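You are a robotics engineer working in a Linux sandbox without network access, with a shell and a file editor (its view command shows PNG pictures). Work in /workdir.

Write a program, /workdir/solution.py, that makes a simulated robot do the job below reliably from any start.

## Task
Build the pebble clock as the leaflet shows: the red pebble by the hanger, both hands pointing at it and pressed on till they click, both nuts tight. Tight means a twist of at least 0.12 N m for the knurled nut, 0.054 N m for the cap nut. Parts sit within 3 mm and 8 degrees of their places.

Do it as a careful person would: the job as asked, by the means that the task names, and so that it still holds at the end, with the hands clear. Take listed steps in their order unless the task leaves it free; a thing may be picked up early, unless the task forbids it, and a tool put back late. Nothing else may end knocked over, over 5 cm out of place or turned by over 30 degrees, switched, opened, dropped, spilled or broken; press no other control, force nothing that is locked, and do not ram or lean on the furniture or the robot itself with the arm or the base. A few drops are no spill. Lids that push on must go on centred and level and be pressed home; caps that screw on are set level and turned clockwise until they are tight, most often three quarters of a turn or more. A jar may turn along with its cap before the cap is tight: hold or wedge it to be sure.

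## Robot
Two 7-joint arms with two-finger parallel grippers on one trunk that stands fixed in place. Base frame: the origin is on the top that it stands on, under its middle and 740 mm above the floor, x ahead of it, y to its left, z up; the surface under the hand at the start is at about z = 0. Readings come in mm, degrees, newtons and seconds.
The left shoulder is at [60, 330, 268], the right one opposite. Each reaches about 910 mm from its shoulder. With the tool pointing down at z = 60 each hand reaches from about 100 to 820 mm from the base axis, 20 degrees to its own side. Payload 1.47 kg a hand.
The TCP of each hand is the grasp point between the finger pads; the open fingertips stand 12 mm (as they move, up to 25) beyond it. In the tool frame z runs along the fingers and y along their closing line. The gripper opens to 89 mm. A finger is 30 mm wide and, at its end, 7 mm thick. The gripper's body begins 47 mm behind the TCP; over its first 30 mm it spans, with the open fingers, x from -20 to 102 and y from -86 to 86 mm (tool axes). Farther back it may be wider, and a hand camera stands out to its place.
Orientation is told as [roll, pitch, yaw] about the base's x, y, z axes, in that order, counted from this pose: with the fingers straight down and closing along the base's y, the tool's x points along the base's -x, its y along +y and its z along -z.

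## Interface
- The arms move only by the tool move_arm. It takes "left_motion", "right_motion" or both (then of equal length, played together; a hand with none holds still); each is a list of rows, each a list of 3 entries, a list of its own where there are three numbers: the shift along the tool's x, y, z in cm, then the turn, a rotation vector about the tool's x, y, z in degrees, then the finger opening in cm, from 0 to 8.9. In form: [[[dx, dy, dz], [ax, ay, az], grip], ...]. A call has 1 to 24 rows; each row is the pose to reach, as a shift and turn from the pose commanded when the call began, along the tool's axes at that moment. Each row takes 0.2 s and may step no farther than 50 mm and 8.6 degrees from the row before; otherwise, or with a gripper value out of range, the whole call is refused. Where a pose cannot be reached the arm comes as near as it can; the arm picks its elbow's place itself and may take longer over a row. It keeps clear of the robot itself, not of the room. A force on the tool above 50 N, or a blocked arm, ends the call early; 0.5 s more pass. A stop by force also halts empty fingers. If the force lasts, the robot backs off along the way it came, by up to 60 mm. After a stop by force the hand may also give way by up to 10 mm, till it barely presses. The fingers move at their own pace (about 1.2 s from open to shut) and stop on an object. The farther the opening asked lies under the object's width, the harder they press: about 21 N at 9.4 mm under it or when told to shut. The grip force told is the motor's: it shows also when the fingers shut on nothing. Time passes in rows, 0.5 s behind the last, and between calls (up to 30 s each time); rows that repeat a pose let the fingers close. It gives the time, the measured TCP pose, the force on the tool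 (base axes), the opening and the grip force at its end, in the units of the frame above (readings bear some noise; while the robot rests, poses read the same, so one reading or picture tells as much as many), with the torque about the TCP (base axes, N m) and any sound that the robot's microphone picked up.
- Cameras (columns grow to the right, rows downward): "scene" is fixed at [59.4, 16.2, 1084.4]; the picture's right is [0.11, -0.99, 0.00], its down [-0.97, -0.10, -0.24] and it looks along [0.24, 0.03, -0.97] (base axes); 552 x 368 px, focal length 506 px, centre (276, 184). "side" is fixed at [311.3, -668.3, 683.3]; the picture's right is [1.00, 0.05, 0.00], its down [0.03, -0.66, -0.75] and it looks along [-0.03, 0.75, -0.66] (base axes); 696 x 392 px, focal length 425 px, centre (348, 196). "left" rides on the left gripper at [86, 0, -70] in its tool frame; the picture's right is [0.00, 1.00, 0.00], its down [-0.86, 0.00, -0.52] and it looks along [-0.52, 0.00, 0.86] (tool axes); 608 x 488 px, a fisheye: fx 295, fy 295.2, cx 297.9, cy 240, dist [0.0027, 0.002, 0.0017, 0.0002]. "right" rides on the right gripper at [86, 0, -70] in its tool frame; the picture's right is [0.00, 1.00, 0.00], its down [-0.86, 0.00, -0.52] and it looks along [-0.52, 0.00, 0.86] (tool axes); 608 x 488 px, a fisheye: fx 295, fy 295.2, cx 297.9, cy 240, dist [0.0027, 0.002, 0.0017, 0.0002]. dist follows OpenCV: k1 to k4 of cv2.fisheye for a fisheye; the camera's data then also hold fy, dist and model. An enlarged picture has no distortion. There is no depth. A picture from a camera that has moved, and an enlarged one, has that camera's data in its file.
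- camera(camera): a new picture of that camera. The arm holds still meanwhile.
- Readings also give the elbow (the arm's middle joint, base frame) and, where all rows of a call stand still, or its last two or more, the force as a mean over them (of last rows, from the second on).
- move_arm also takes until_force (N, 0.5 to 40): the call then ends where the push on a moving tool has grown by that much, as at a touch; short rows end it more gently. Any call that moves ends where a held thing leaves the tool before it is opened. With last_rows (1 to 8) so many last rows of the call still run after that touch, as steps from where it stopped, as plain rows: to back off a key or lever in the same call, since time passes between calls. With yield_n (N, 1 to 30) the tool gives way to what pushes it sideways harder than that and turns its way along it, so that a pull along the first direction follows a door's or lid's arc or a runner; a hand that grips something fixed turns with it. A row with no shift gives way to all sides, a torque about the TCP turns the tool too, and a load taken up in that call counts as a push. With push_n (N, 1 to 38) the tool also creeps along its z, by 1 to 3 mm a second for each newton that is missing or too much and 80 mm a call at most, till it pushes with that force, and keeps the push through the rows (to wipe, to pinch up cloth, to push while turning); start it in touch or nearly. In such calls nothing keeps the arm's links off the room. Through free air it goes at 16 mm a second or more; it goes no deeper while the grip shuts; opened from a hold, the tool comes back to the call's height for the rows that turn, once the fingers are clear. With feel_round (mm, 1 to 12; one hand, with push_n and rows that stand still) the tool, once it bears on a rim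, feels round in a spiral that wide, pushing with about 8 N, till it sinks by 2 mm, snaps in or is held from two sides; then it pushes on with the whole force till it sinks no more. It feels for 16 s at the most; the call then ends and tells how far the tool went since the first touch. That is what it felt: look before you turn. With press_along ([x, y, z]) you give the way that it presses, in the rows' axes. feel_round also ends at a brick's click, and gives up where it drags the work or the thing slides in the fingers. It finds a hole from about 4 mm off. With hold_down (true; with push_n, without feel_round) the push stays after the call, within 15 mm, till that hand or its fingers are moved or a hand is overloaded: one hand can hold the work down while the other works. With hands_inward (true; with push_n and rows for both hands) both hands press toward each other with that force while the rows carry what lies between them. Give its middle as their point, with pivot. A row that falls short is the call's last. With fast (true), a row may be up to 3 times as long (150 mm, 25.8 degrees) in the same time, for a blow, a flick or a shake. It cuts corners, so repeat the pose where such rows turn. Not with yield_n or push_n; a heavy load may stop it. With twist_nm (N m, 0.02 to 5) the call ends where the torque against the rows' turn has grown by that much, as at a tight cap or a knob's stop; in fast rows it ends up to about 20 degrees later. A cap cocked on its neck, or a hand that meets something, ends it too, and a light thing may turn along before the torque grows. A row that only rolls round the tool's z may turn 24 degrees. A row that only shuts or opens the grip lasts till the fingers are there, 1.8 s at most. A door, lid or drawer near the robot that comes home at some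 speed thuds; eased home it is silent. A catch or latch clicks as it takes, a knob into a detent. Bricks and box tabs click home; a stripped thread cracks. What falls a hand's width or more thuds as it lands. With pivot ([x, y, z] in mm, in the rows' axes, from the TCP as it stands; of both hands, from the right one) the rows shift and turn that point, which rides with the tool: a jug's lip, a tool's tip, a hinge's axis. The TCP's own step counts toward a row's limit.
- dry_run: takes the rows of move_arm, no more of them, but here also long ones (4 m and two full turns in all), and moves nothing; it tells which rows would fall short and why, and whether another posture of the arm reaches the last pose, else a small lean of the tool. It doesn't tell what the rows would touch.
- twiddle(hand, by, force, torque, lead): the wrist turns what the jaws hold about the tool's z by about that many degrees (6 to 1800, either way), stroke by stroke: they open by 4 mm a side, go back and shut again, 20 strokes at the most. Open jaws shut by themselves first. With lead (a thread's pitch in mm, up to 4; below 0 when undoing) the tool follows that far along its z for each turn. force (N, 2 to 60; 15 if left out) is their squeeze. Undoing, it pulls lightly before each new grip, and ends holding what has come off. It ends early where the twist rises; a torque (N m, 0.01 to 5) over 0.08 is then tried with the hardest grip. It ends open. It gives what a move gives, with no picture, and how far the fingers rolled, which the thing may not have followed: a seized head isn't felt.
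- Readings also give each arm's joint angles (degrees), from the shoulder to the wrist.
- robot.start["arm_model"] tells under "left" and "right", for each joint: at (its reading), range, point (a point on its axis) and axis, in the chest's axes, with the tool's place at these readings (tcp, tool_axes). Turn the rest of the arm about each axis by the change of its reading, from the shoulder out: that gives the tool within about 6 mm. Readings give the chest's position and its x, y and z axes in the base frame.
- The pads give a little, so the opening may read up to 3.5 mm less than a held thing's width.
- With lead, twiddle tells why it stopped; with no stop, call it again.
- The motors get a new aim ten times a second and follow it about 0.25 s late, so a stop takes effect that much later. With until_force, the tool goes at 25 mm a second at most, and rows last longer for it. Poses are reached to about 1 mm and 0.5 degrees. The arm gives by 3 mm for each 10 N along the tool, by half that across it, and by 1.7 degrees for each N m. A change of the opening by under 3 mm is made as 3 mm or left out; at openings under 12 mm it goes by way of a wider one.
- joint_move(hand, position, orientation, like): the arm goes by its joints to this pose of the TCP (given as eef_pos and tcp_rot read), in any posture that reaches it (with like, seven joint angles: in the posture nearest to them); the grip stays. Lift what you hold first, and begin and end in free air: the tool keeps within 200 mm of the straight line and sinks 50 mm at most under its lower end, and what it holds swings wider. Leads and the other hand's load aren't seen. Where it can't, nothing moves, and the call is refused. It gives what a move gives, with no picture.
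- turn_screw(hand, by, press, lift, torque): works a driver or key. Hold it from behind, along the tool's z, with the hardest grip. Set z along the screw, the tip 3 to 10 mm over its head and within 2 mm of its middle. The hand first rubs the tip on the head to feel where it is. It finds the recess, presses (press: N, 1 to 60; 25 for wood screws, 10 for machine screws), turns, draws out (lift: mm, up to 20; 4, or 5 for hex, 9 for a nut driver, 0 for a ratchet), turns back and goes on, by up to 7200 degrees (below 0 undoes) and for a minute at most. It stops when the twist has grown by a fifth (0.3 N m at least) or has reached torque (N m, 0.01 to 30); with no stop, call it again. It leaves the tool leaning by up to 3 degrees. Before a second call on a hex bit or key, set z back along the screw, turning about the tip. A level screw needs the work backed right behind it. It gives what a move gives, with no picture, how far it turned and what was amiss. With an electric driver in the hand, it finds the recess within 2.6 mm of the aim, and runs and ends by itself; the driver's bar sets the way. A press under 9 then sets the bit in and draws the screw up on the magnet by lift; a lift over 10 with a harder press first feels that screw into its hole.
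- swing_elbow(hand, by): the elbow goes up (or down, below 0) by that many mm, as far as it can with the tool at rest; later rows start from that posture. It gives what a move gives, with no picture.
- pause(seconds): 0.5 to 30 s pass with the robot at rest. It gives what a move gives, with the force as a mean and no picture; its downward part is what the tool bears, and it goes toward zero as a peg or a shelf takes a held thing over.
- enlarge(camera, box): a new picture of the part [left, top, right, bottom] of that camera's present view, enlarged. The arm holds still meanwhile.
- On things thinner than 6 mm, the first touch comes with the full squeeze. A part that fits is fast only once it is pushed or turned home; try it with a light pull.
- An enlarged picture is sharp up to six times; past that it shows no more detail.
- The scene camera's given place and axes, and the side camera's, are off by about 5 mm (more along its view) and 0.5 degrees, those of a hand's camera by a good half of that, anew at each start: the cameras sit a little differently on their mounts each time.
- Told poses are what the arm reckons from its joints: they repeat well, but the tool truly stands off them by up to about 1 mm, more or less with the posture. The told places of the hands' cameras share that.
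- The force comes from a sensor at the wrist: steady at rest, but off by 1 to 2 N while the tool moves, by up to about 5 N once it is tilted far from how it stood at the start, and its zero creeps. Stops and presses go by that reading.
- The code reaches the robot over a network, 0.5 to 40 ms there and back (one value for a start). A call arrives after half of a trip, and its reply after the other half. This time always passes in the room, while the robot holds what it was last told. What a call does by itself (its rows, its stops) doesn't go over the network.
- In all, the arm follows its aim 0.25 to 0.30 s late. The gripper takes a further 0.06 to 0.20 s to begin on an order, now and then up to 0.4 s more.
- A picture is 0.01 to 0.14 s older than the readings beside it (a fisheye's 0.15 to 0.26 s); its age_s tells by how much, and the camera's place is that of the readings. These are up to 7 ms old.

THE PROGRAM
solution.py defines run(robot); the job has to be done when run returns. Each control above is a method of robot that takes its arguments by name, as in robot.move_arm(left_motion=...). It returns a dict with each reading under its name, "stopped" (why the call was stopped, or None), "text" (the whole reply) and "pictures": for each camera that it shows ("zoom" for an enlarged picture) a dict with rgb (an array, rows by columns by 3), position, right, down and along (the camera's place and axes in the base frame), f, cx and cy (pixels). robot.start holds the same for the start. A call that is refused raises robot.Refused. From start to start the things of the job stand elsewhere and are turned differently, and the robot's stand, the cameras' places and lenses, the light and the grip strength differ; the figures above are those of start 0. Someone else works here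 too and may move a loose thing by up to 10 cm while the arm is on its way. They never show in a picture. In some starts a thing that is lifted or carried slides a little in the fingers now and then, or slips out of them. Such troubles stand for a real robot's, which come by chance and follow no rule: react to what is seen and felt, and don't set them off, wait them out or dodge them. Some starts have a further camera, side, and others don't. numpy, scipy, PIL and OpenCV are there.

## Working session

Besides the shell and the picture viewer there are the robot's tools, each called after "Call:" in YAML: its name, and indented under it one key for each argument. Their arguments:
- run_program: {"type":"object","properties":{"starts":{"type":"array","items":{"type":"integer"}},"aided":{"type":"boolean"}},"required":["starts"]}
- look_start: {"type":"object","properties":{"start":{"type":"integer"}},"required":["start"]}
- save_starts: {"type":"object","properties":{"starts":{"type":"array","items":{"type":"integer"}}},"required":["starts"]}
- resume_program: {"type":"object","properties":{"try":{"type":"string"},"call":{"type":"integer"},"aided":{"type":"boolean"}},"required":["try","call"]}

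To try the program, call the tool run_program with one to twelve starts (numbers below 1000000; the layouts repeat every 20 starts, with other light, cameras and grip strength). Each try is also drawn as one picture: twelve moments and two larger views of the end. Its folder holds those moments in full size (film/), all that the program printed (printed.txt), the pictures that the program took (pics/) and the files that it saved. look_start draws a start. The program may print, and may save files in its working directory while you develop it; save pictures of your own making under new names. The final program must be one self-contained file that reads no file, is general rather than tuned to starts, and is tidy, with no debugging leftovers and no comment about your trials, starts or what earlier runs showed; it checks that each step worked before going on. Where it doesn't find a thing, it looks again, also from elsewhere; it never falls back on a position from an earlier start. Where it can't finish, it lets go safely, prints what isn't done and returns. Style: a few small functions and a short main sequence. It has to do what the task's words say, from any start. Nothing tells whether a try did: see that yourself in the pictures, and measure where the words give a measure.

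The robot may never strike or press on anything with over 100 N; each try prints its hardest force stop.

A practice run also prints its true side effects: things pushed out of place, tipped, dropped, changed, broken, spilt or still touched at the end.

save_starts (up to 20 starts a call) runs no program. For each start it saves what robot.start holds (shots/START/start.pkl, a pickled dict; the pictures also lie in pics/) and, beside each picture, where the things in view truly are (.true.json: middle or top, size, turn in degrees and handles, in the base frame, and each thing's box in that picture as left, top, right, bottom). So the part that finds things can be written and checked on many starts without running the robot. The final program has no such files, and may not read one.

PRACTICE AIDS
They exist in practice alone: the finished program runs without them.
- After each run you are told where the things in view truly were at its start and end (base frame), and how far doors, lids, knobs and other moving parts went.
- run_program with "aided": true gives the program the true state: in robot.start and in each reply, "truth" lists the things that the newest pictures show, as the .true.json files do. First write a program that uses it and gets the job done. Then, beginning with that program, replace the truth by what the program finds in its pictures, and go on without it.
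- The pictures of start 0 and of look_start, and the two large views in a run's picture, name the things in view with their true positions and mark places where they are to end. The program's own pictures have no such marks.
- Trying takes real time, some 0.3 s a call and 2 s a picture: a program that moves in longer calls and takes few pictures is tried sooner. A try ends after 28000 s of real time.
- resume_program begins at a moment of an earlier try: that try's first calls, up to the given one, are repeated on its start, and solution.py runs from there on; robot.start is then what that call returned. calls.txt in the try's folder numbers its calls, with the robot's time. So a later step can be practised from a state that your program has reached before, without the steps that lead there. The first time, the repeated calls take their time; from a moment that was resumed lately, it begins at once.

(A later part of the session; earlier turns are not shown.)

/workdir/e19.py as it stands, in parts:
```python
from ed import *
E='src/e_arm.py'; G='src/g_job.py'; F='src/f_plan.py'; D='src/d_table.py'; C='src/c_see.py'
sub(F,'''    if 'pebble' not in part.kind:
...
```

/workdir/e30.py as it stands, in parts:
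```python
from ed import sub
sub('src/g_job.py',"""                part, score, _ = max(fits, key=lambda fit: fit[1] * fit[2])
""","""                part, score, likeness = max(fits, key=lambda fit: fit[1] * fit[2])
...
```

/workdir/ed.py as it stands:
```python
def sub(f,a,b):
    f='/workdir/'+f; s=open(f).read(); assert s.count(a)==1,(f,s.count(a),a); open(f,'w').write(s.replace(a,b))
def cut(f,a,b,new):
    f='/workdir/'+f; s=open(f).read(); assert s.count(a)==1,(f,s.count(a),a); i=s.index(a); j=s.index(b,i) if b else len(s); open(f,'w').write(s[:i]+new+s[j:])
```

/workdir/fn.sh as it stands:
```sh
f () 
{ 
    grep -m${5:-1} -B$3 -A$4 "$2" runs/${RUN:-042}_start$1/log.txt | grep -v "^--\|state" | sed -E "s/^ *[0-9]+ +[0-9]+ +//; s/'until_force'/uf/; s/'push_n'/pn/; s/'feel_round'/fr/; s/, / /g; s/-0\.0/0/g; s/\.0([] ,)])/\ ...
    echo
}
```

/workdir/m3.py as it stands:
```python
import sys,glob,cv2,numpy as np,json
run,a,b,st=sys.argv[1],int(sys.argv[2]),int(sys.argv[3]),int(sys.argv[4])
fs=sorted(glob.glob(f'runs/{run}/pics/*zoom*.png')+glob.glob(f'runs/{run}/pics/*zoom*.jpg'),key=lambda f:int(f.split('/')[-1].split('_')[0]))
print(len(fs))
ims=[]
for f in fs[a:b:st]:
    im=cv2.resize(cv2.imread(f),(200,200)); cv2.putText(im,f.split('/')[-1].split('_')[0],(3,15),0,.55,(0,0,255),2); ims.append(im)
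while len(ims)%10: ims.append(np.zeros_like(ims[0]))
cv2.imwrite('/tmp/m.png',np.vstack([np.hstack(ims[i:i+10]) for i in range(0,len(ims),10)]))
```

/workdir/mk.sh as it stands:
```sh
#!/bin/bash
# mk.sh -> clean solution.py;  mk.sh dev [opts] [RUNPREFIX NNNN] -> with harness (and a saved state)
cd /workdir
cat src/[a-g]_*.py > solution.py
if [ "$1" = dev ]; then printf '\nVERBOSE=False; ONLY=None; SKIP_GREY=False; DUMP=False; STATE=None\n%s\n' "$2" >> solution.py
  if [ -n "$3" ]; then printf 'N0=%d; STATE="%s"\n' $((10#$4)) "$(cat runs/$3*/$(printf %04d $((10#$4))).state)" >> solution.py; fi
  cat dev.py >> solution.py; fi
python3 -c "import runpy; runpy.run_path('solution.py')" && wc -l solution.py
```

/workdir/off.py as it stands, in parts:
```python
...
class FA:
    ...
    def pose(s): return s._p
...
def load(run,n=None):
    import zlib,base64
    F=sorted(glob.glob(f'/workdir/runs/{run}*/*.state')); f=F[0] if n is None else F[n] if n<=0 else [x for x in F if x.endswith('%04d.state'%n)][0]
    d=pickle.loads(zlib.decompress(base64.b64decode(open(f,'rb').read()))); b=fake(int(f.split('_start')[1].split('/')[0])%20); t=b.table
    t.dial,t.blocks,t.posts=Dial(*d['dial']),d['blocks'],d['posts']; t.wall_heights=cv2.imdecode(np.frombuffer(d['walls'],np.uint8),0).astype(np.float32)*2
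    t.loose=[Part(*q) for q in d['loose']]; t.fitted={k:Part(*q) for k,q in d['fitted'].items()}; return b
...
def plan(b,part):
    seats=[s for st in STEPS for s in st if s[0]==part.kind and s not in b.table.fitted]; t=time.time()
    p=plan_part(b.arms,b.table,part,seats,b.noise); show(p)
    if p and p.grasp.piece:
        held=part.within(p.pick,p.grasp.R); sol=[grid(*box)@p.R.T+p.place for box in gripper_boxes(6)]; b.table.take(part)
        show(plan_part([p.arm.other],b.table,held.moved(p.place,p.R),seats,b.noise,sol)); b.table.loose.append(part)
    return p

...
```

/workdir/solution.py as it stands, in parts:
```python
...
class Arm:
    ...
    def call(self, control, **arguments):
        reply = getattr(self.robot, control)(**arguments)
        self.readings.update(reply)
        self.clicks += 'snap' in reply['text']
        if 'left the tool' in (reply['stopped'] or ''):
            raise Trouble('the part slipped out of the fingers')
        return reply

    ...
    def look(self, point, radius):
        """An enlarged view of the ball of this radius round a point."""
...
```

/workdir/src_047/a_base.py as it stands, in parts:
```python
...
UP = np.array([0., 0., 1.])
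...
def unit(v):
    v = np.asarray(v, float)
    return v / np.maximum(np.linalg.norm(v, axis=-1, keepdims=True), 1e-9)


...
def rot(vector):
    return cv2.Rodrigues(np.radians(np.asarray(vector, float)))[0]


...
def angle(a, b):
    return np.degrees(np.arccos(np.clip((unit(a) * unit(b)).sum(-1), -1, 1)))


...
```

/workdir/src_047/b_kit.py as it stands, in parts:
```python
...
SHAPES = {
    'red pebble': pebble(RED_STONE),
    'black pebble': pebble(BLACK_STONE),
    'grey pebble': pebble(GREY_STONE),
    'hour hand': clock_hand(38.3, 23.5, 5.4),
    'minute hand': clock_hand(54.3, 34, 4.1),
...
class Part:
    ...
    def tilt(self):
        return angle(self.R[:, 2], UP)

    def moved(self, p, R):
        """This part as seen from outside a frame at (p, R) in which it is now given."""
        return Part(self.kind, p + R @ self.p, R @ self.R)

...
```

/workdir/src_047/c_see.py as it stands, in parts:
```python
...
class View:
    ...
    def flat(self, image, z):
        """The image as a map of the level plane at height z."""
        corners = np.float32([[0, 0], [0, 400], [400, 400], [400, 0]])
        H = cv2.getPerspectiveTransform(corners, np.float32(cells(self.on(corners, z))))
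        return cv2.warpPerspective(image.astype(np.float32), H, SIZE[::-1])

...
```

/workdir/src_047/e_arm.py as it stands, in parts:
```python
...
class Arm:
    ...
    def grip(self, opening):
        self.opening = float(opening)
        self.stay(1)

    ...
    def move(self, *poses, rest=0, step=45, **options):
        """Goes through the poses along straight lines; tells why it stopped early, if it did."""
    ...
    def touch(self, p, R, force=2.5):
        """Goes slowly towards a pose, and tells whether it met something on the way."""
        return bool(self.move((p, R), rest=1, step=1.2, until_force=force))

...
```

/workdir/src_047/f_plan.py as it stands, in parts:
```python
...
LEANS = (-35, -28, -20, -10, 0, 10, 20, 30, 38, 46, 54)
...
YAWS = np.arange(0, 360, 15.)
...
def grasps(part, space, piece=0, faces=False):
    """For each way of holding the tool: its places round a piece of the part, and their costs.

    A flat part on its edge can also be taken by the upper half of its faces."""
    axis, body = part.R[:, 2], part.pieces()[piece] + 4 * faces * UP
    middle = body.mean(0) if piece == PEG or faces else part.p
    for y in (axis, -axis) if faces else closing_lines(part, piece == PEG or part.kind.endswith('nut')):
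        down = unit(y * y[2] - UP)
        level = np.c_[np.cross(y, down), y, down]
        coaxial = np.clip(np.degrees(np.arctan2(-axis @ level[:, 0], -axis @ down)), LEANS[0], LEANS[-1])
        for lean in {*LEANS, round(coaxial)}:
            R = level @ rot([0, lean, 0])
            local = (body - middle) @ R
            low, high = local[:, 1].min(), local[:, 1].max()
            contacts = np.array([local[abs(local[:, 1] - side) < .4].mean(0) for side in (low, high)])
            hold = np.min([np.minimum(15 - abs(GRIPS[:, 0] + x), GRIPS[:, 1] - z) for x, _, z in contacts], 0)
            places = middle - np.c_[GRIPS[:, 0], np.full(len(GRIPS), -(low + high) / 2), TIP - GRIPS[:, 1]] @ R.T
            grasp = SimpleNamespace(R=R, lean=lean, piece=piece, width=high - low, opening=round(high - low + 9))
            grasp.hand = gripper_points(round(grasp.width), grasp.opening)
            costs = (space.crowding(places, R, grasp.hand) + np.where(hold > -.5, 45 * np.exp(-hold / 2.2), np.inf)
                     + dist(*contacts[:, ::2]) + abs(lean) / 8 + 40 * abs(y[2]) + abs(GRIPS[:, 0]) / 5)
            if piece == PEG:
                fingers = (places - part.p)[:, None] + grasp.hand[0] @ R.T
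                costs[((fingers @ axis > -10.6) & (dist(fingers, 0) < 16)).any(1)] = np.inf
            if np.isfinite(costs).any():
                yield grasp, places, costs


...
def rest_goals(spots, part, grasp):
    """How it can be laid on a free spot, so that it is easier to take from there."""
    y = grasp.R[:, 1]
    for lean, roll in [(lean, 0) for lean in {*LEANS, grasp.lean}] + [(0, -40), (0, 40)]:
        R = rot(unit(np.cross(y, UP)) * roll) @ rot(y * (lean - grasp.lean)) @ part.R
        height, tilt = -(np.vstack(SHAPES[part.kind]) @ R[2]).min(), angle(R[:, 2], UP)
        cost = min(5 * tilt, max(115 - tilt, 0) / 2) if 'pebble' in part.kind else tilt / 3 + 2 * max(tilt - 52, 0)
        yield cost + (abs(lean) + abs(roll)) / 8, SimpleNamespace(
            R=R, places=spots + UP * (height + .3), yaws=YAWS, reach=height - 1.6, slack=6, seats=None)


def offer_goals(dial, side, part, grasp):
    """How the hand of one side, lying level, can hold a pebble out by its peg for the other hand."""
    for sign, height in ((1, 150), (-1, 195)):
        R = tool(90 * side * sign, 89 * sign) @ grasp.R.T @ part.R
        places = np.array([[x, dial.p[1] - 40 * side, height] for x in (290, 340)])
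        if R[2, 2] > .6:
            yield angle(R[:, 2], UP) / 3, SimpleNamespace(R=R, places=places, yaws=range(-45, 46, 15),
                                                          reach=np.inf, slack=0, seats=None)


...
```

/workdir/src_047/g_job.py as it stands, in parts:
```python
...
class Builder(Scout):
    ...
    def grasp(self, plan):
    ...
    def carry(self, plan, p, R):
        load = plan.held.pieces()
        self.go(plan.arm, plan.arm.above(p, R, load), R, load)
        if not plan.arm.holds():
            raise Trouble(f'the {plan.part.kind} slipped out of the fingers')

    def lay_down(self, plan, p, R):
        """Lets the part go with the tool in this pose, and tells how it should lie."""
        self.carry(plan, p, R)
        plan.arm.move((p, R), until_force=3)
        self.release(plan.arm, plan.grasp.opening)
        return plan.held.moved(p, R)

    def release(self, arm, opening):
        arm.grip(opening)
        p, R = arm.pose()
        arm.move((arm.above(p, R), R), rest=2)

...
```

```bash
cd /workdir && cat > e31.py <<'E'
from ed import sub
sub('src/g_job.py',"""        self.carry(plan, p, R)
        plan.arm.move((p, R), until_force=3)
        self.release(plan.arm, plan.grasp.opening)
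        return plan.held.moved(p, R)
""","""        arm, slope = plan.arm, R[:, 1] * R[2, 1]
        self.carry(plan, p, R)
        arm.move((p, R), until_force=3)
        if slope[2] > .25:      # leaning on the lower finger: stand it on the table, then draw that finger away
            arm.touch(p - 4 * UP, R, 1.5)
            arm.grip(plan.grasp.opening)
            arm.move((arm.pose()[0] - 18 * unit(slope * [1, 1, 0]) + 2 * UP, R), step=6, rest=1)
        self.release(arm, plan.grasp.opening)
        return plan.held.moved(p, R)
""")
sub('src/f_plan.py',"reach=height - 1.6, slack=6, seats=None)","reach=height - 1.6, slack=0 if roll else 6, seats=None)")
E
python3 e31.py; cat >> dev.py <<'E'
_adv=Builder.advance
def _advance(b):
    _S['adv']=_S.get('adv',0)+1
    if _S['adv']>globals().get('STOP',999): raise KeyboardInterrupt
    return _adv(b)
Builder.advance=_advance
_run0=_run
def _run(robot):
    try: _run0(robot)
    except KeyboardInterrupt: pass
E
cat > t48.py <<'E'
from off import *
for n in (607,636,662,688,711,737,763):
    b=load('045_start42',n); part=[q for q in b.table.loose if q.kind=='hour hand'][0]; plan(b,part)
for r in ('046_start70','044_start31','042_start10'):
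    for f in sorted(glob.glob(f'runs/{r}/*.state'))[13:16]:
        b=load(r,int(f[-10:-6])); P=[q for q in b.table.loose if q.kind=='hour hand' and q.tilt()>60]
        if P: print(r,f[-10:-6]); plan(b,P[0])
E
python3 t48.py
```

```text
   hour h [ 201. -124.    8.] t91 r yaw -183 lean -10 off 11.4 dep -1.9 hold -1.9 rest [ 463. -271.   33.] t51 [inf, 51.7] 
   hour h [ 476. -250.    8.] t90 r yaw -189 lean -20 off 8.4 dep 3.4 hold 3.4 rest [ 540. -327.   32.] t50 [inf, 27.3] 
   hour h [ 555. -306.    7.] t89 r yaw -197 lean -10 off 13.2 dep -1.9 hold -1.9 rest [ 442. -253.   32.] t49 [inf, 63.9] 
   hour h [ 461. -235.    8.] t89 r yaw -200 lean -20 off 8.4 dep 2.5 hold 2.5 rest [ 537. -266.   32.] t49 [inf, 28.5] 
   hour h [ 556. -249.    7.] t90 r yaw -31 lean 10 off -11.4 dep -0.7 hold -0.7 rest [ 453. -244.   31.] t50 [inf, 48.2] 
   hour h [ 552. -358.    8.] t90 r yaw -214 lean -10 off 7.7 dep -0.7 hold -0.7 rest [ 534. -264.   31.] t50 [inf, 35.0] 
   hour h [ 555. -251.    7.] t86 r yaw -220 lean -10 off 0.7 dep -2.7 hold -2.7 rest [ 506. -349.   31.] t46 [inf, 51.6] 
046_start70 0699
   hour h [ 203. -157.    8.] t90 r yaw -85 lean -20 off 13.9 dep -2.6 hold -2.6 rest [ 522. -314.   35.] t90 [inf, 139.9] 
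046_start70 0725
   hour h [ 203. -157.    8.] t90 r yaw -85 lean -20 off 13.9 dep -2.6 hold -2.6 rest [ 522. -314.   35.] t90 [inf, 139.9] 
044_start31 0749
   hour h [ 252. -118.    8.] t90 r yaw -188 lean -10 off 11.4 dep -1.9 hold -1.9 rest [ 506. -270.   32.] t50 [inf, 46.2] 
042_start10 0580
   hour h [ 206. -157.    8.] t90 r yaw -85 lean -20 off 13.9 dep -2.6 hold -2.6 rest [ 536. -314.   35.] t90 [inf, 140.8] 
```

```bash
cd /workdir && ./mk.sh dev "VERBOSE=True; STOP=1" 045_start42 0636
```

```text
1771 solution.py
```

Call:
resume_program:
  try: "045_start42"
  call: 636
  aided: true

```text
start 42: the program ran to its end; ended at 1225 s after 31 calls; force stops 0; side effects: none; picture: runs/048_start42/film.png
truly, at the start (base frame, mm): clock dial middle [237.0, 38.0, 33.0], turned -82.0 degrees; pegged pebble middle [300.0, -200.0, 24.0], turned -152.0 degrees; pegged pebble middle [217.0, 367.0, 23.0], turned 85.0 degrees; pegged pebble middle [216.0, 311.0, 23.0], turned -156.0 degrees; pegged pebble middle [300.0, -260.0, 24.0], turned 14.0 degrees; pegged pebble middle [216.0, 255.0, 23.0], turned 42.0 degrees; pegged pebble middle [273.0, 366.0, 23.0], turned -130.0 degrees; pegged pebble middle [321.0, -154.0, 22.0], turned -167.0 degrees; pegged pebble middle [272.0, 310.0, 23.0], turned -137.0 degrees; pegged pebble middle [272.0, 254.0, 23.0], turned 128.0 degrees; pegged pebble middle [430.0, -248.0, 14.0], turned -26.0 degrees; pegged pebble middle [329.0, 366.0, 23.0], turned 176.0 degrees; pegged pebble middle [328.0, 310.0, 23.0], turned -178.0 degrees; knurled nut middle [240.0, -208.0, 18.0], turned 90.0 degrees; hour hand middle [185.0, -123.0, 6.0], turned -2.0 degrees; minute hand middle [184.0, -389.0, 5.0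], turned 136.0 degrees
truly, at the end (base frame, mm): clock dial middle [236.0, 40.0, 33.0], turned -82.0 degrees; pegged pebble middle [289.0, 47.0, 38.0], turned -167.0 degrees; pegged pebble middle [263.0, -15.0, 37.0], turned -79.0 degrees; pegged pebble middle [179.0, 91.0, 37.0], turned -128.0 degrees; pegged pebble middle [230.0, -29.0, 38.0], turned 28.0 degrees; pegged pebble middle [276.0, 80.0, 37.0], turned 42.0 degrees; pegged pebble middle [168.0, -3.0, 37.0], turned -145.0 degrees; pegged pebble middle [213.0, 105.0, 38.0], turned -153.0 degrees; pegged pebble middle [285.0, 12.0, 37.0], turned -133.0 degrees; pegged pebble middle [197.0, -25.0, 37.0], turned 130.0 degrees; pegged pebble middle [154.0, 28.0, 38.0], turned 4.0 degrees; pegged pebble middle [247.0, 101.0, 37.0], turned -139.0 degrees; pegged pebble middle [159.0, 64.0, 37.0], turned -148.0 degrees; knurled nut middle [222.0, 38.0, 38.0], turned 89.0 degrees; hour hand middle [539.0, -303.0, 6.0], turned -18.0 degrees; minute hand middle [184.0, -389.0, 5.0], turned 136.0 degrees
 910  1224 end
```

```bash
cd /workdir; . ./fn.sh; RUN=048 W=200 f 42 'PLAN hour' 0 40 | sed 's/head pan.*//'
```

```text
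PLAN hour h [475.7 -250 7.6] t90 h171 r yaw -189 lean -20 roll -0 off 8.4 depth 3.4 w 9 hold 3.4 -> None [540 -327 32] yaw -189 tip 40 t50 short 0 cost [inf 27.3] 1.6s
#639 r 7 {} [385.9 -273.8 320] [0 -20 100] F [1.2 -0.6 0.2] g18.0/0 [z6 t90 y-9] 
q #640 joint_move r [7 6 0 94 6 100 17] [475 -250 320]
#640 r 0 {'like': [7.589470327695989 5.533029365673686 -0.17996310866201146 93.5651636496113 5.736597714712748 100.066028786208 16.555781273362808]} [475.4 -249.5 319.6] [0 -20 171] F [0.6 -0.7 0.5] g
#641 r 8 {} [474.3 -250.7 102.6] [0 -20 171] F [0.6 -0.3 0.4] g18.0/0 [z6 t90 y-9] 
inspect #642 hour h [475.7 -250 7.6] t90 h171 n 104 sc 0.90 fill 0.99 OK ('d' [0 -0.1 0] [0 0 0]) | true d[0.5 -0.8 0.2] t90 y-9.0
#643 r 3 {} [475.3 -249.8 103.8] [0 -20 171] F [0.8 -0.8 0.1] g18.0/0 [z6 t90 y-9] 
#644 r 3 {} [475.1 -250.7 102.3] [0 -20 171] F [0.8 -1 0] g18.0/0 [z6 t90 y-9] 
#645 r 3 {} [474.6 -250 102.3] [0 -20 171] F [0.4 -1.1 0] g18.0/0 [z6 t90 y-9] 
#646 r 3 {} [475.1 -250.2 103.2] [0 -20 171] F [0.5 -0.9 0.2] g18.0/0 [z6 t90 y-9] 
#647 r 3 {uf: 4} [475.6 -250 29.9] [0 -20 171] F [0.6 -0.9 0.2] g18.0/0 [z6 t90 y-9] 
#648 r 1 {} [475.5 -250 30] [0 -20 171] F [0.6 -0.9 0.8] g9.2/27 [z6 t91 y-18] 
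#649 r 3 {uf: 6} [475.3 -250 104.4] [0 -20 171] F [0.4 -1.2 0.1] g9.2/28 [z81 t91 y-18] 
q #650 joint_move r [-22 18 -1 119 45 63 -43] [530 -390 107]
#650 r 0 {'like': [-22.513005089908805 18.256283647775184 -0.6785851984537167 119.31237854524254 44.862145999557214 62.747054064726086 -42.65546830018936]} [529.6 -390.2 107.3] [-40 0 171] F [1.1 -1.1
#652 r 3 {uf: 3} [539.8 -326.9 31.2] [-40 0 171] F [0.7 -1.1 0.8] g9.2/28 [z10 t51 y45] 
#653 r 4 {uf: 1.5} [539.8 -327 31.2] [-40 0 171] F [0.7 -1.2 1.4] g9.2/28 [z10 t51 y45] 
#654 r 1 {} [539.8 -327.1 31.1] [-40 0 171] F [0.4 -1 0.6] g17.6/0 [z6 t90 y-18] 
#655 r 5 {} [537.8 -345.1 33.7] [-40 0 171] F [0.8 -1 0.7] g17.6/0 [z6 t90 y-18] 
#656 r 1 {} [537.7 -344.9 33.6] [-40 0 171] F [0.7 -1 0.7] g17.6/0 [z6 t90 y-18] 
#657 r 5 {} [526.8 -406.1 107.1] [-40 0 171] F [1 -0.9 0.5] g17.6/0 [z6 t90 y-18] 
#658 r 3 {} [526.9 -405.9 106.9] [-40 0 171] F [1 -1 0.6] g88.8/0 [z6 t90 y-18] 
q #659 joint_move r [-3 13 -3 120 1 47 -16] [551 -380 119]
#659 r 0 {'like': [-5.852956963681223 12.35676396666451 0005010698750137493 120.65389872470662 0.0002565041007062053 46.981931023021275 -15.852691647037918]} [551 -380.1 118.9] [0 0 -170] F [1 -0.4 0.
q #662 joint_move r [-3 1 5 135 0 44 -78] [485 -314 119]
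#662 r 0 {'like': [2.1911783205629813 0.700420662930165 00020185696714664913 135.64974872431037 6.905138378054636e-05 43.64228990422791 -77.80833688478394]} [484.8 -313.7 119.1] [0 0 -100] F [0.6 -0.8
q #665 joint_move r [-7 1 -2 135 24 54 55] [460 -334 121]
#665 r 0 {'like': [-8.89900452350155 0.9315681608779791 -0.5303400225840411 134.96816734635922 23.684067111177942 53.4347241118255 54.785264746004536]} [460.3 -334.3 121.2] [0 -20 100] F [0.9 -1 0.2] 
locate dark [549 -315 16] 3 r [('bla' 0 0.14) ('gre' 0 0.15) ('hou' 0.78 0.69)] -> hour h [553.9 -307.4 7.5] t89 h162 | true d[0.3 0.3 0.2] t90 y-18 14s
end
```

```bash
cd /workdir && grep -A3 "#652" runs/048_start42/log.txt | cut -c1-330; cat > x3.py <<'E'

def _lay(self, plan, p, R):
    arm, slope = plan.arm, R[:, 1] * R[2, 1]
    self.carry(plan, p, R)
    arm.move((p, R), until_force=3)
    c=plan.held.moved(p,R).p
    def shot():
        arm.call('pause',seconds=.5); arm.look(c,30); print([t for t in arm.readings['truth'] if 'hour' in t['name']])
    shot()
    arm.touch(p - 4 * UP, R, 3); shot()
    for g in (8,12,15,18):
        arm.grip(g); shot()
    raise KeyboardInterrupt
Builder.lay_down=_lay
E
./mk.sh dev "VERBOSE=True; STOP=1" 045_start42 0636; cat x3.py >> solution.py
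```

```text
 891  1204    #652 r 3 {'until_force': 3} [539.8, -326.9, 31.2] [-40.0, 0.0, 171.0] F [0.7, -1.1, 0.8] g9.2/28 [z10.0 t51 y45.0] head pan, tilt: [-0.4, 65.7]
 892  1205    #653 r 4 {'until_force': 1.5} [539.8, -327.0, 31.2] [-40.0, 0.0, 171.0] F [0.7, -1.2, 1.4] g9.2/28 [z10.0 t51 y45.0] head pan, tilt: [-0.4, 65.7] STOP3 touch
 894  1206    #654 r 1 {} [539.8, -327.1, 31.1] [-40.0, -0.0, 171.0] F [0.4, -1.0, 0.6] g17.6/0 [z6.0 t90 y-18.0] head pan, tilt: [-0.4, 65.7]
 895  1208    #655 r 5 {} [537.8, -345.1, 33.7] [-40.0, 0.0, 171.0] F [0.8, -1.0, 0.7] g17.6/0 [z6.0 t90 y-18.0] head pan, tilt: [-0.4, 65.7]
1771 solution.py
```

Call:
resume_program:
  try: "045_start42"
  call: 636
  aided: true

```text
start 42: the program ran to its end; ended at 1217 s after 33 calls; force stops 0; side effects: none; picture: runs/049_start42/film.png
truly, at the start (base frame, mm): clock dial middle [237.0, 38.0, 33.0], turned -82.0 degrees; pegged pebble middle [300.0, -200.0, 24.0], turned -152.0 degrees; pegged pebble middle [217.0, 367.0, 23.0], turned 85.0 degrees; pegged pebble middle [216.0, 311.0, 23.0], turned -156.0 degrees; pegged pebble middle [300.0, -260.0, 24.0], turned 14.0 degrees; pegged pebble middle [216.0, 255.0, 23.0], turned 42.0 degrees; pegged pebble middle [273.0, 366.0, 23.0], turned -130.0 degrees; pegged pebble middle [321.0, -154.0, 22.0], turned -167.0 degrees; pegged pebble middle [272.0, 310.0, 23.0], turned -137.0 degrees; pegged pebble middle [272.0, 254.0, 23.0], turned 128.0 degrees; pegged pebble middle [430.0, -248.0, 14.0], turned -26.0 degrees; pegged pebble middle [329.0, 366.0, 23.0], turned 176.0 degrees; pegged pebble middle [328.0, 310.0, 23.0], turned -178.0 degrees; knurled nut middle [240.0, -208.0, 18.0], turned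 90.0 degrees; hour hand middle [185.0, -123.0, 6.0], turned -2.0 degrees; minute hand middle [184.0, -389.0, 5.0], turned 136.0 degrees
truly, at the end (base frame, mm): clock dial middle [236.0, 40.0, 33.0], turned -82.0 degrees; pegged pebble middle [289.0, 47.0, 38.0], turned -167.0 degrees; pegged pebble middle [263.0, -15.0, 37.0], turned -79.0 degrees; pegged pebble middle [179.0, 91.0, 37.0], turned -128.0 degrees; pegged pebble middle [230.0, -29.0, 38.0], turned 28.0 degrees; pegged pebble middle [276.0, 80.0, 37.0], turned 42.0 degrees; pegged pebble middle [168.0, -3.0, 37.0], turned -145.0 degrees; pegged pebble middle [213.0, 105.0, 38.0], turned -153.0 degrees; pegged pebble middle [285.0, 12.0, 37.0], turned -133.0 degrees; pegged pebble middle [197.0, -25.0, 37.0], turned 130.0 degrees; pegged pebble middle [154.0, 28.0, 38.0], turned 4.0 degrees; pegged pebble middle [247.0, 101.0, 37.0], turned -139.0 degrees; pegged pebble middle [159.0, 64.0, 37.0], turned -148.0 degrees; knurled nut middle [222.0, 38.0, 38.0], turned 89.0 degrees; hour hand middle [539.0, -303.0, 6.0], turned -20.0 degrees; minute hand middle [184.0, -389.0, 5.0], turned 136.0 degrees
  41  1216 end
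```

```bash
cd /workdir && grep -A30 "#652" runs/049_start42/log.txt | sed 's/head pan, tilt: [^]]*]//' | cut -c1-260; sed -i 's/(200,200)/(S,S)/; s/^run,a/S=int(sys.argv[5]) if len(sys.argv)>5 else 200; C=2000\/\/S\nrun,a/; s/%10/%C/; s/i:i+10/i:i+C/; s/len(ims),10/len(ims),C/' m3.py; python3 m3.py 049_start42 0 20 1 400
```

```text
  26  1203    #652 r 3 {'until_force': 3} [540.0, -327.3, 31.8] [-40.0, 0.0, 171.0] F [1.1, -1.0, 1.1] g9.2/28 [z10.0 t51 y44.0]  STOP3 touch
[{'name': 'hour hand', 'centre': [536.0, -309.0, 10.0], 'size': [15.0, 46.0, 9.0], 'yaw': 44.0, 'tilt': 51, 'foot_top_z': [-5.0, 26.0]}]
  30  1206    #655 r 5 {'until_force': 3} [539.8, -327.4, 31.6] [-40.0, -0.0, 171.0] F [0.6, -1.0, 1.3] g9.2/28 [z10.0 t51 y44.0]  STOP4 touch
[{'name': 'hour hand', 'centre': [536.0, -309.0, 10.0], 'size': [15.0, 46.0, 9.0], 'yaw': 44.0, 'tilt': 51, 'foot_top_z': [-5.0, 26.0]}]
  33  1208    #658 r 1 {} [539.3, -327.3, 31.8] [-40.0, -0.0, 171.0] F [0.9, -0.8, 0.7] g9.2/16 [z10.0 t51 y45.0] 
[{'name': 'hour hand', 'centre': [536.0, -309.0, 10.0], 'size': [15.0, 46.0, 9.0], 'yaw': 45.0, 'tilt': 51, 'foot_top_z': [-5.0, 26.0]}]
  36  1211    #661 r 1 {} [539.3, -327.3, 31.8] [-40.0, -0.0, 171.0] F [0.7, -0.7, 0.5] g11.6/0 [z6.0 t90 y-20.0] 
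[{'name': 'hour hand', 'centre': [539.0, -303.0, 6.0], 'size': [15.0, 46.0, 9.0], 'yaw': -20.0, 'tilt': 90, 'foot_top_z': [-3.0, 16.0]}]
  38  1213    #664 r 1 {} [539.3, -327.3, 31.7] [-40.0, -0.0, 171.0] F [0.7, -0.6, 0.4] g14.8/0 [z6.0 t90 y-20.0] 
[{'name': 'hour hand', 'centre': [539.0, -303.0, 6.0], 'size': [15.0, 46.0, 9.0], 'yaw': -20.0, 'tilt': 90, 'foot_top_z': [-3.0, 16.0]}]
  40  1215    #667 r 1 {} [539.3, -327.3, 31.7] [-40.0, -0.0, 171.0] F [0.6, -0.7, 0.6] g17.6/0 [z6.0 t90 y-20.0] 
[{'name': 'hour hand', 'centre': [539.0, -303.0, 6.0], 'size': [15.0, 46.0, 9.0], 'yaw': -20.0, 'tilt': 90, 'foot_top_z': [-3.0, 16.0]}]
  41  1216 end
8
```

View /tmp/m.png

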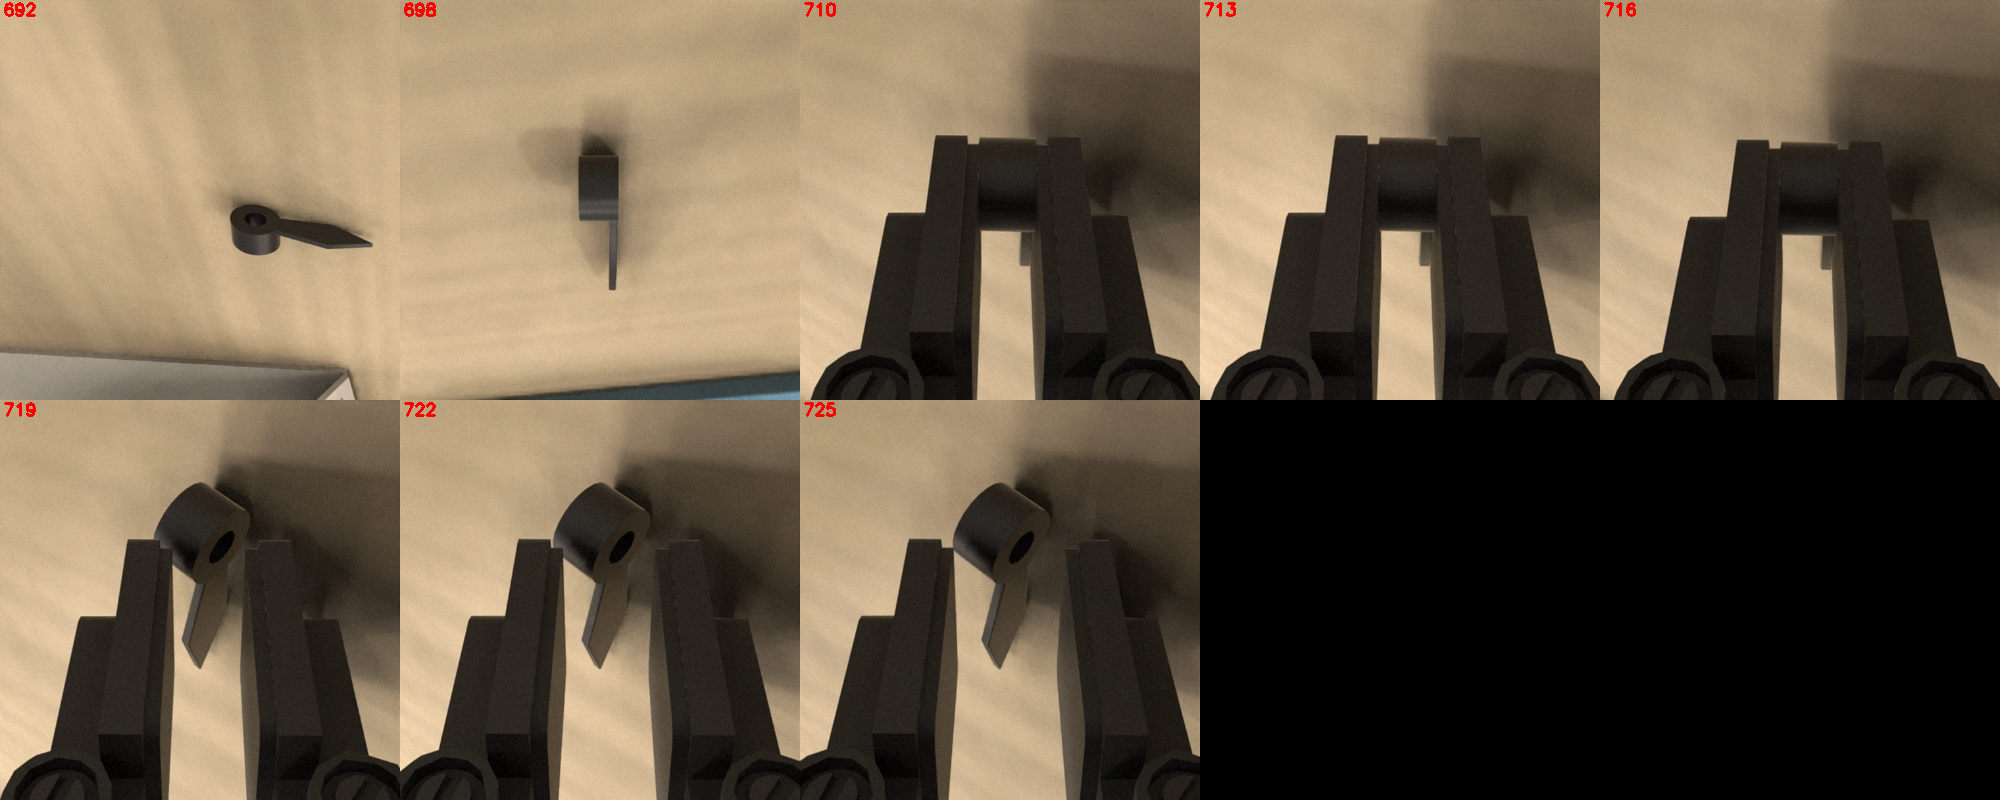

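```bash
cd /workdir && grep -h "PLAN.*-> None" runs/04[2-6]_start*/log.txt | grep -v "hour h.* t[89]" | grep "tip \(39\|40\|41\)" | cut -c1-220; cat > e32.py <<'E'
from ed import sub,cut
cut('src/f_plan.py','''    """How it can be laid on a free spot''','def offer_goals','''    """How it can be laid on a free spot, so that it is easier to take from there.

    A part that is held by its faces is set on its rim, tipped so far that it falls flat."""
    y = grasp.R[:, 1]
    rolls = (-40, 40) if grasp.faces else ()
    for lean, roll in [(lean, 0) for lean in {*LEANS, grasp.lean}] + [(grasp.lean, roll) for roll in rolls]:
        R = rot(unit(np.cross(y, UP)) * roll) @ rot(y * (lean - grasp.lean)) @ part.R
        height, tilt = -(np.vstack(SHAPES[part.kind]) @ R[2]).min(), angle(R[:, 2], UP)
        cost = min(5 * tilt, max(115 - tilt, 0) / 2) if 'pebble' in part.kind else tilt / 3 + 2 * max(tilt - 52, 0)
        reach, slack = (height + .6, 0) if roll else (height - 1.6, 6)
        yield cost + (abs(lean) + abs(roll)) / 8, SimpleNamespace(
            R=R, places=spots + UP * (height + .3), yaws=YAWS, reach=reach, slack=slack, seats=None)


''')
sub('src/f_plan.py',"grasp = SimpleNamespace(R=R, lean=lean, piece=piece, width=high - low, opening=round(high - low + 9))\n",
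"grasp = SimpleNamespace(R=R, lean=lean, piece=piece, faces=faces, width=high - low,\n                                    opening=round(high - low + 9))\n")
sub('src/g_job.py',"""        if slope[2] > .25:      # leaning on the lower finger: stand it on the table, then draw that finger away
            arm.touch(p - 4 * UP, R, 1.5)
            arm.grip(plan.grasp.opening)
""","""        if plan.grasp.faces and slope[2] > .25:     # it leans on the lower finger, which is drawn away
            arm.touch(p - 4 * UP, R, 1.5)
            arm.grip(plan.grasp.width + 5)
""")
E
python3 e32.py; python3 t48.py; ./mk.sh dev "VERBOSE=True; STOP=1" 045_start42 0636
```

```text
   hour h [ 201. -124.    8.] t91 r yaw -183 lean 0 off 0.0 dep -2.0 hold -2.0 rest [ 474. -272.   30.] t51 [inf, 55.0] 
   hour h [ 476. -250.    8.] t90 r yaw -189 lean 0 off -0.0 dep -2.0 hold -2.0 rest [ 547. -332.   29.] t50 [inf, 42.8] 
   hour h [ 555. -306.    7.] t89 r yaw -197 lean -10 off 13.2 dep -2.7 hold -2.7 rest [ 447. -256.   31.] t49 [inf, 76.1] 
   hour h [ 461. -235.    8.] t89 r yaw -200 lean 30 off -14.5 dep -3.5 hold -3.5 rest [ 552. -276.   33.] t49 [inf, 88.3] 
   hour h [ 556. -249.    7.] t90 r yaw -211 lean 0 off 0.0 dep -2.0 hold -2.0 rest [ 541. -375.   29.] t50 [inf, 42.9] 
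   hour h [ 552. -358.    8.] t90 r yaw -214 lean 0 off 0.0 dep -2.0 hold -2.0 rest [ 540. -269.   29.] t50 [inf, 42.9] 
   hour h [ 555. -251.    7.] t86 r yaw -220 lean 10 off -11.4 dep -3.9 hold -3.9 rest [ 518. -348.   31.] t46 [inf, 77.2] 
046_start70 0699
   hour h [ 203. -157.    8.] t90 l yaw -85 lean 0 off 0.0 dep -2.0 hold -2.0 rest [512. 391.  29.] t50 [inf, 96.9] 
046_start70 0725
   hour h [ 203. -157.    8.] t90 l yaw -85 lean 0 off 0.0 dep -2.0 hold -2.0 rest [512. 391.  29.] t50 [inf, 96.9] 
044_start31 0749
   hour h [ 252. -118.    8.] t90 l yaw -188 lean 0 off -0.0 dep -2.0 hold -2.0 rest [543. 464.  29.] t50 [inf, 43.2] 
042_start10 0580
   hour h [ 206. -157.    8.] t90 r yaw -85 lean -20 off 13.9 dep -2.6 hold -2.6 rest [ 533. -245.   32.] t50 [inf, 64.1] 
1776 solution.py
```

Call:
resume_program:
  try: "045_start42"
  call: 636
  aided: true

```text
start 42: the program ran to its end; ended at 1224 s after 31 calls; force stops 0; side effects: none; picture: runs/050_start42/film.png
truly, at the start (base frame, mm): clock dial middle [237.0, 38.0, 33.0], turned -82.0 degrees; pegged pebble middle [300.0, -200.0, 24.0], turned -152.0 degrees; pegged pebble middle [217.0, 367.0, 23.0], turned 85.0 degrees; pegged pebble middle [216.0, 311.0, 23.0], turned -156.0 degrees; pegged pebble middle [300.0, -260.0, 24.0], turned 14.0 degrees; pegged pebble middle [216.0, 255.0, 23.0], turned 42.0 degrees; pegged pebble middle [273.0, 366.0, 23.0], turned -130.0 degrees; pegged pebble middle [321.0, -154.0, 22.0], turned -167.0 degrees; pegged pebble middle [272.0, 310.0, 23.0], turned -137.0 degrees; pegged pebble middle [272.0, 254.0, 23.0], turned 128.0 degrees; pegged pebble middle [430.0, -248.0, 14.0], turned -26.0 degrees; pegged pebble middle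 [329.0, 366.0, 23.0], turned 176.0 degrees; pegged pebble middle [328.0, 310.0, 23.0], turned -178.0 degrees; knurled nut middle [240.0, -208.0, 18.0], turned 90.0 degrees; hour hand middle [185.0, -123.0, 6.0], turned -2.0 degrees; minute hand middle [184.0, -389.0, 5.0], turned 136.0 degrees
truly, at the end (base frame, mm): clock dial middle [236.0, 40.0, 33.0], turned -82.0 degrees; pegged pebble middle [289.0, 47.0, 38.0], turned -167.0 degrees; pegged pebble middle [263.0, -15.0, 37.0], turned -79.0 degrees; pegged pebble middle [179.0, 91.0, 37.0], turned -128.0 degrees; pegged pebble middle [230.0, -29.0, 38.0], turned 28.0 degrees; pegged pebble middle [276.0, 80.0, 37.0], turned 42.0 degrees; pegged pebble middle [168.0, -3.0, 37.0], turned -145.0 degrees; pegged pebble middle [213.0, 105.0, 38.0], turned -153.0 degrees; pegged pebble middle [285.0, 12.0, 37.0], turned -133.0 degrees; pegged pebble middle [197.0, -25.0, 37.0], turned 130.0 degrees; pegged pebble middle [154.0, 28.0, 38.0], turned 4.0 degrees; pegged pebble middle [247.0, 101.0, 37.0], turned -139.0 degrees; pegged pebble middle [159.0, 64.0, 37.0], turned -148.0 degrees; knurled nut middle [222.0, 38.0, 38.0], turned 89.0 degrees; hour hand middle [533.0, -320.0, 5.0], turned 76.0 degrees; minute hand middle [184.0, -389.0, 5.0], turned 136.0 degrees
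  53  1223 end
```

```bash
cd /workdir && grep -v " q #\|like" runs/050_start42/log.txt | sed 's/head pan, tilt: [^]]*]//' | cut -c1-230
```

```text
   2     0 state 638
   3     0 PLAN hour h [475.7, -250.0, 7.6] t90 h171 r yaw -189 lean 0 roll -0 off -0.0 depth -2.0 w 9.0 hold -2.0 -> None [547.0, -332.0, 29.0] yaw -189 tip 40 t50 short 0.0 cost [inf, 42.8] 1.1s
   6  1177    #639 r 6 {} [386.0, -274.0, 260.3] [0.0, -20.0, 100.0] F [0.6, -0.8, 0.6] g18.0/0 [z6.0 t90 y-9.0] 
   8  1181    #641 r 7 {} [475.2, -250.1, 99.2] [-0.0, 0.0, 171.0] F [1.0, -0.8, 0.1] g18.0/0 [z6.0 t90 y-9.0] 
   9  1181  inspect #642 hour h [475.7, -250.0, 7.6] t90 h171 n 114 sc 0.87 fill 0.95 OK ('d', [0.2, -0.1, -0.1], [-0.0, -1.0, 0.0]) | true d[0.8, -0.7, 0.1] t90 y-9.0
  10  1183    #643 r 3 {} [476.2, -250.3, 99.0] [0.0, 0.0, 171.0] F [0.6, -0.5, 0.7] g18.0/0 [z6.0 t90 y-9.0] 
  11  1184    #644 r 3 {} [476.2, -250.4, 99.1] [-0.0, 0.0, 171.0] F [0.7, -0.6, 0.4] g18.0/0 [z6.0 t90 y-9.0] 
  11  1185    #645 r 3 {} [475.2, -250.7, 98.1] [-0.0, 0.0, 171.0] F [0.7, -0.5, 0.2] g18.0/0 [z6.0 t90 y-9.0] 
  12  1186    #646 r 3 {} [476.6, -249.7, 99.1] [0.0, 0.0, 171.0] F [0.5, -0.4, 0.5] g18.0/0 [z6.0 t90 y-9.0] 
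  14  1189    #647 r 3 {'until_force': 4} [475.0, -250.0, 35.2] [-0.0, -0.0, 171.0] F [0.8, -0.7, 0.4] g18.0/0 [z6.0 t90 y-9.0] 
  15  1191    #648 r 1 {} [475.0, -250.0, 35.0] [-0.0, -0.0, 171.0] F [0.6, -0.6, 0.5] g9.2/28 [z7.0 t96 y-57.0] 
  21  1194    #649 r 3 {'until_force': 6} [475.1, -250.1, 108.7] [-0.0, -0.0, 171.0] F [0.9, -0.8, 0.2] g9.2/28 [z81.0 t96 y-56.0] 
  32  1203    #652 r 3 {'until_force': 3} [546.4, -332.7, 29.8] [-40.0, 0.0, 171.0] F [0.7, -0.5, 1.2] g9.2/28 [z8.0 t56 y72.0]  STOP3 touch
  33  1204    #653 r 5 {'until_force': 1.5} [546.4, -333.1, 29.8] [-40.0, 0.0, 171.0] F [1.2, -1.1, 0.9] g9.2/28 [z8.0 t56 y72.0]  STOP3 touch
  35  1205    #654 r 1 {} [546.4, -333.2, 29.7] [-40.0, -0.0, 171.0] F [0.8, -1.0, 0.3] g13.6/0 [z8.0 t44 y74.0] 
  36  1207    #655 r 5 {} [544.4, -350.8, 31.9] [-40.0, 0.0, 171.0] F [0.8, -0.6, 0.5] g13.6/0 [z5.0 t0 y76.0] 
  36  1208    #656 r 1 {} [543.3, -350.7, 32.0] [-40.0, 0.0, 171.0] F [0.8, -0.5, 0.6] g17.6/0 [z5.0 t0 y76.0] 
  37  1210    #657 r 5 {} [533.6, -412.4, 107.2] [-40.0, 0.0, 171.0] F [0.8, -1.0, 0.5] g17.6/0 [z5.0 t0 y76.0] 
  39  1212    #658 r 3 {} [533.7, -412.3, 107.0] [-40.0, 0.0, 171.0] F [0.8, -1.0, 0.3] g88.8/0 [z5.0 t0 y76.0] 
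  53  1223 locate dark [551.0, -315.0, 8.0] 3 r [('bla', 0.0, 0.19), ('gre', 0.0, 0.18), ('hou', 0.82, 0.76)] -> hour h [548.5, -323.7, 4.7] t0 h166 | true d[0.6, 0.0, -0.3] t0 y76.0 15s
  53  1223 end
```

```bash
cd /workdir && cat > e33.py <<'E'
from ed import sub,cut
sub('src/f_plan.py',"rolls = (-40, 40) if","rolls = (-45, 45) if")
sub('src/f_plan.py',"(height + .6, 0) if roll","(height + 2.2, 0) if roll")
E
python3 e33.py; python3 t48.py; for r in runs/04[4-6]_start*; do n=$(grep -c PLAN $r/log.txt); [ $n -gt 18 ] && echo $r $(grep "PLAN\|Looking" $r/log.txt | sed -E 's/.*PLAN (...).*\] t([0-9]+) h.*-> (None)?.*/\1\2\3/; s/Looking.*/!/; s/None/R/' | tr '\n' ' ' | cut -c1-260); done; ./mk.sh dev "ONLY=lambda s:'hand' in s[0] or 'knurled' in s[0]; SKIP_GREY=True; STOP=7"
```

```text
   hour h [ 201. -124.    8.] t91 r yaw -183 lean -10 off 11.4 dep -1.9 hold -1.9 rest [ 464. -254.   38.] t91 [inf, 138.0] 
   hour h [ 476. -250.    8.] t90 r yaw -189 lean 0 off -0.0 dep 3.2 hold 3.2 rest [ 550. -315.   29.] t90 [inf, 107.6] 
   hour h [ 555. -306.    7.] t89 r yaw -197 lean 0 off -0.0 dep 3.2 hold 3.2 rest [ 520. -390.   29.] t89 [inf, 106.1] 
   hour h [ 461. -235.    8.] t89 r yaw -200 lean 0 off -0.0 dep 3.2 hold 3.2 rest [ 550. -255.   29.] t89 [inf, 105.9] 
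   hour h [ 556. -249.    7.] t90 r yaw -211 lean 0 off 0.0 dep 3.2 hold 3.2 rest [ 490. -315.   29.] t90 [inf, 107.3] 
   hour h [ 552. -358.    8.] t90 r yaw -214 lean 0 off 0.0 dep 3.2 hold 3.2 rest [ 550. -450.   29.] t90 [inf, 108.1] 
   hour h [ 555. -251.    7.] t86 r yaw -220 lean 0 off 0.0 dep 3.2 hold 3.2 rest [ 504. -331.   30.] t86 [inf, 101.2] 
046_start70 0699
   hour h [ 203. -157.    8.] t90 r yaw -85 lean -20 off 13.9 dep -2.6 hold -2.6 rest [ 522. -314.   35.] t90 [inf, 139.9] 
046_start70 0725
   hour h [ 203. -157.    8.] t90 r yaw -85 lean -20 off 13.9 dep -2.6 hold -2.6 rest [ 522. -314.   35.] t90 [inf, 139.9] 
044_start31 0749
   hour h [ 252. -118.    8.] t90 l yaw -188 lean 0 off -0.0 dep -2.0 hold -2.0 rest [505. 345.  35.] t90 [inf, 124.1] 
042_start10 0580
   hour h [ 206. -157.    8.] t90 r yaw -85 lean -20 off 13.9 dep -2.6 hold -2.6 rest [ 536. -314.   35.] t90 [inf, 140.8] 
runs/044_start25 knu0 bla118R bla100R bla1 red0 bla0 bla0 gre0 gre0 gre0 gre0 gre0 gre0 gre0 gre0 hou0 min0 cap0R ! cap0
runs/044_start31 ! knu0 red0 bla0 bla0 bla0 gre0 gre0 gre0 gre0 gre0 gre0 gre0 gre0 967 1147 PLAN none hour h [254.5, -125.5, 7.4] t31 h-168 [inf, inf] 992 1186 PLAN none hour h [254.6, -125.3, 7.6] t28 h-169 [inf, inf] hou90R hou90R hou91R hou90R hou90R hou90R hou0 min0 c
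runs/044_start32 knu0 red0 bla0 bla0 bla0 gre0 gre70R gre104R gre25 gre0 gre0 gre0 gre0 gre0 gre0 gre0 ! hou0 min0 cap0
runs/044_start34 knu0 red0 bla0 bla0 ! bla175R bla43 bla0 gre0 gre0 gre0 gre0 gre0 gre0 gre0 gre0 hou0 ! hou0 min0 cap0
runs/044_start39 knu0R knu0 red66 bla0 bla0 gre0 gre0 gre0 gre0 ! bla59 gre0 ! gre0 gre0 ! gre0 ! gre105R gre3 ! gre94R gre16 ! gre147R gre38 ! gre58 ! ! ! ! ! ! ! ! ! ! ! ! ! ! ! ! !
runs/045_start41 knu0 red160R ! red159R ! red160R ! red161R ! red160R red176R red41 bla0 bla0 bla0 gre0 gre0 gre0 gre0 gre0 gre0 gre0 gre0 hou0 min0 cap0R ! cap0R cap0
runs/045_start42 knu0 red0 bla0 bla0 bla0 gre0 gre0 gre0 gre0 gre0 gre0 gre0 gre0 hou91R hou90R hou89R hou89R hou90R hou90R hou86R hou90R hou91R hou89R hou89R hou89R hou90R hou90R hou90R hou90R hou91R ! hou0 ! hou0 ! hou0 ! hou0 min0 cap0R cap0
runs/045_start47 knu0R knu0 red65 ! red168R red33 bla0 bla0 bla0 gre0 gre0 gre0 gre0 gre0 gre0 gre0 gre0 hou0 min0 cap0R cap0
runs/045_start51 knu0 red0 bla0 bla0 ! bla71 bla0 gre0 gre0 gre0 gre0 gre0 gre0 gre0 gre0 1405 1323 PLAN none hour h [254.4, -127.0, 7.4] t31 h-168 [inf, inf] 1442 1369 PLAN none hour h [254.5, -126.9, 7.4] t26 h-171 [inf, inf] hou0R hou0 min0 cap0
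runs/046_start61 knu0 red159R red174R red47 bla0 ! bla0 bla0 bla0 gre0 gre0 gre0 gre0 gre0 gre0 gre0 gre0 hou0 min0 cap0R cap0
runs/046_start65 knu0 bla120R bla112R bla7 red0 bla0 bla0 gre0 gre0 gre0 gre0 gre0 gre0 gre0 gre0 hou0 hou1 min0 cap0R cap0
runs/046_start70 knu0 882 648 PLAN none grey p [537.5, -123.3, 21.5] t164 h19 [inf, inf, inf, inf] ! bla67 red0 bla0 bla0 gre0 gre0 gre0 gre0 gre0 gre0 gre0 gre0 hou90R hou0 min0 cap0R cap0
runs/046_start74 knu0 red0 bla0 bla0 bla0 gre0 gre0 ! gre105R gre5 gre0 gre0 gre0 gre0 gre0 gre0 hou0 min0 cap0 ! cap0
1775 solution.py
```

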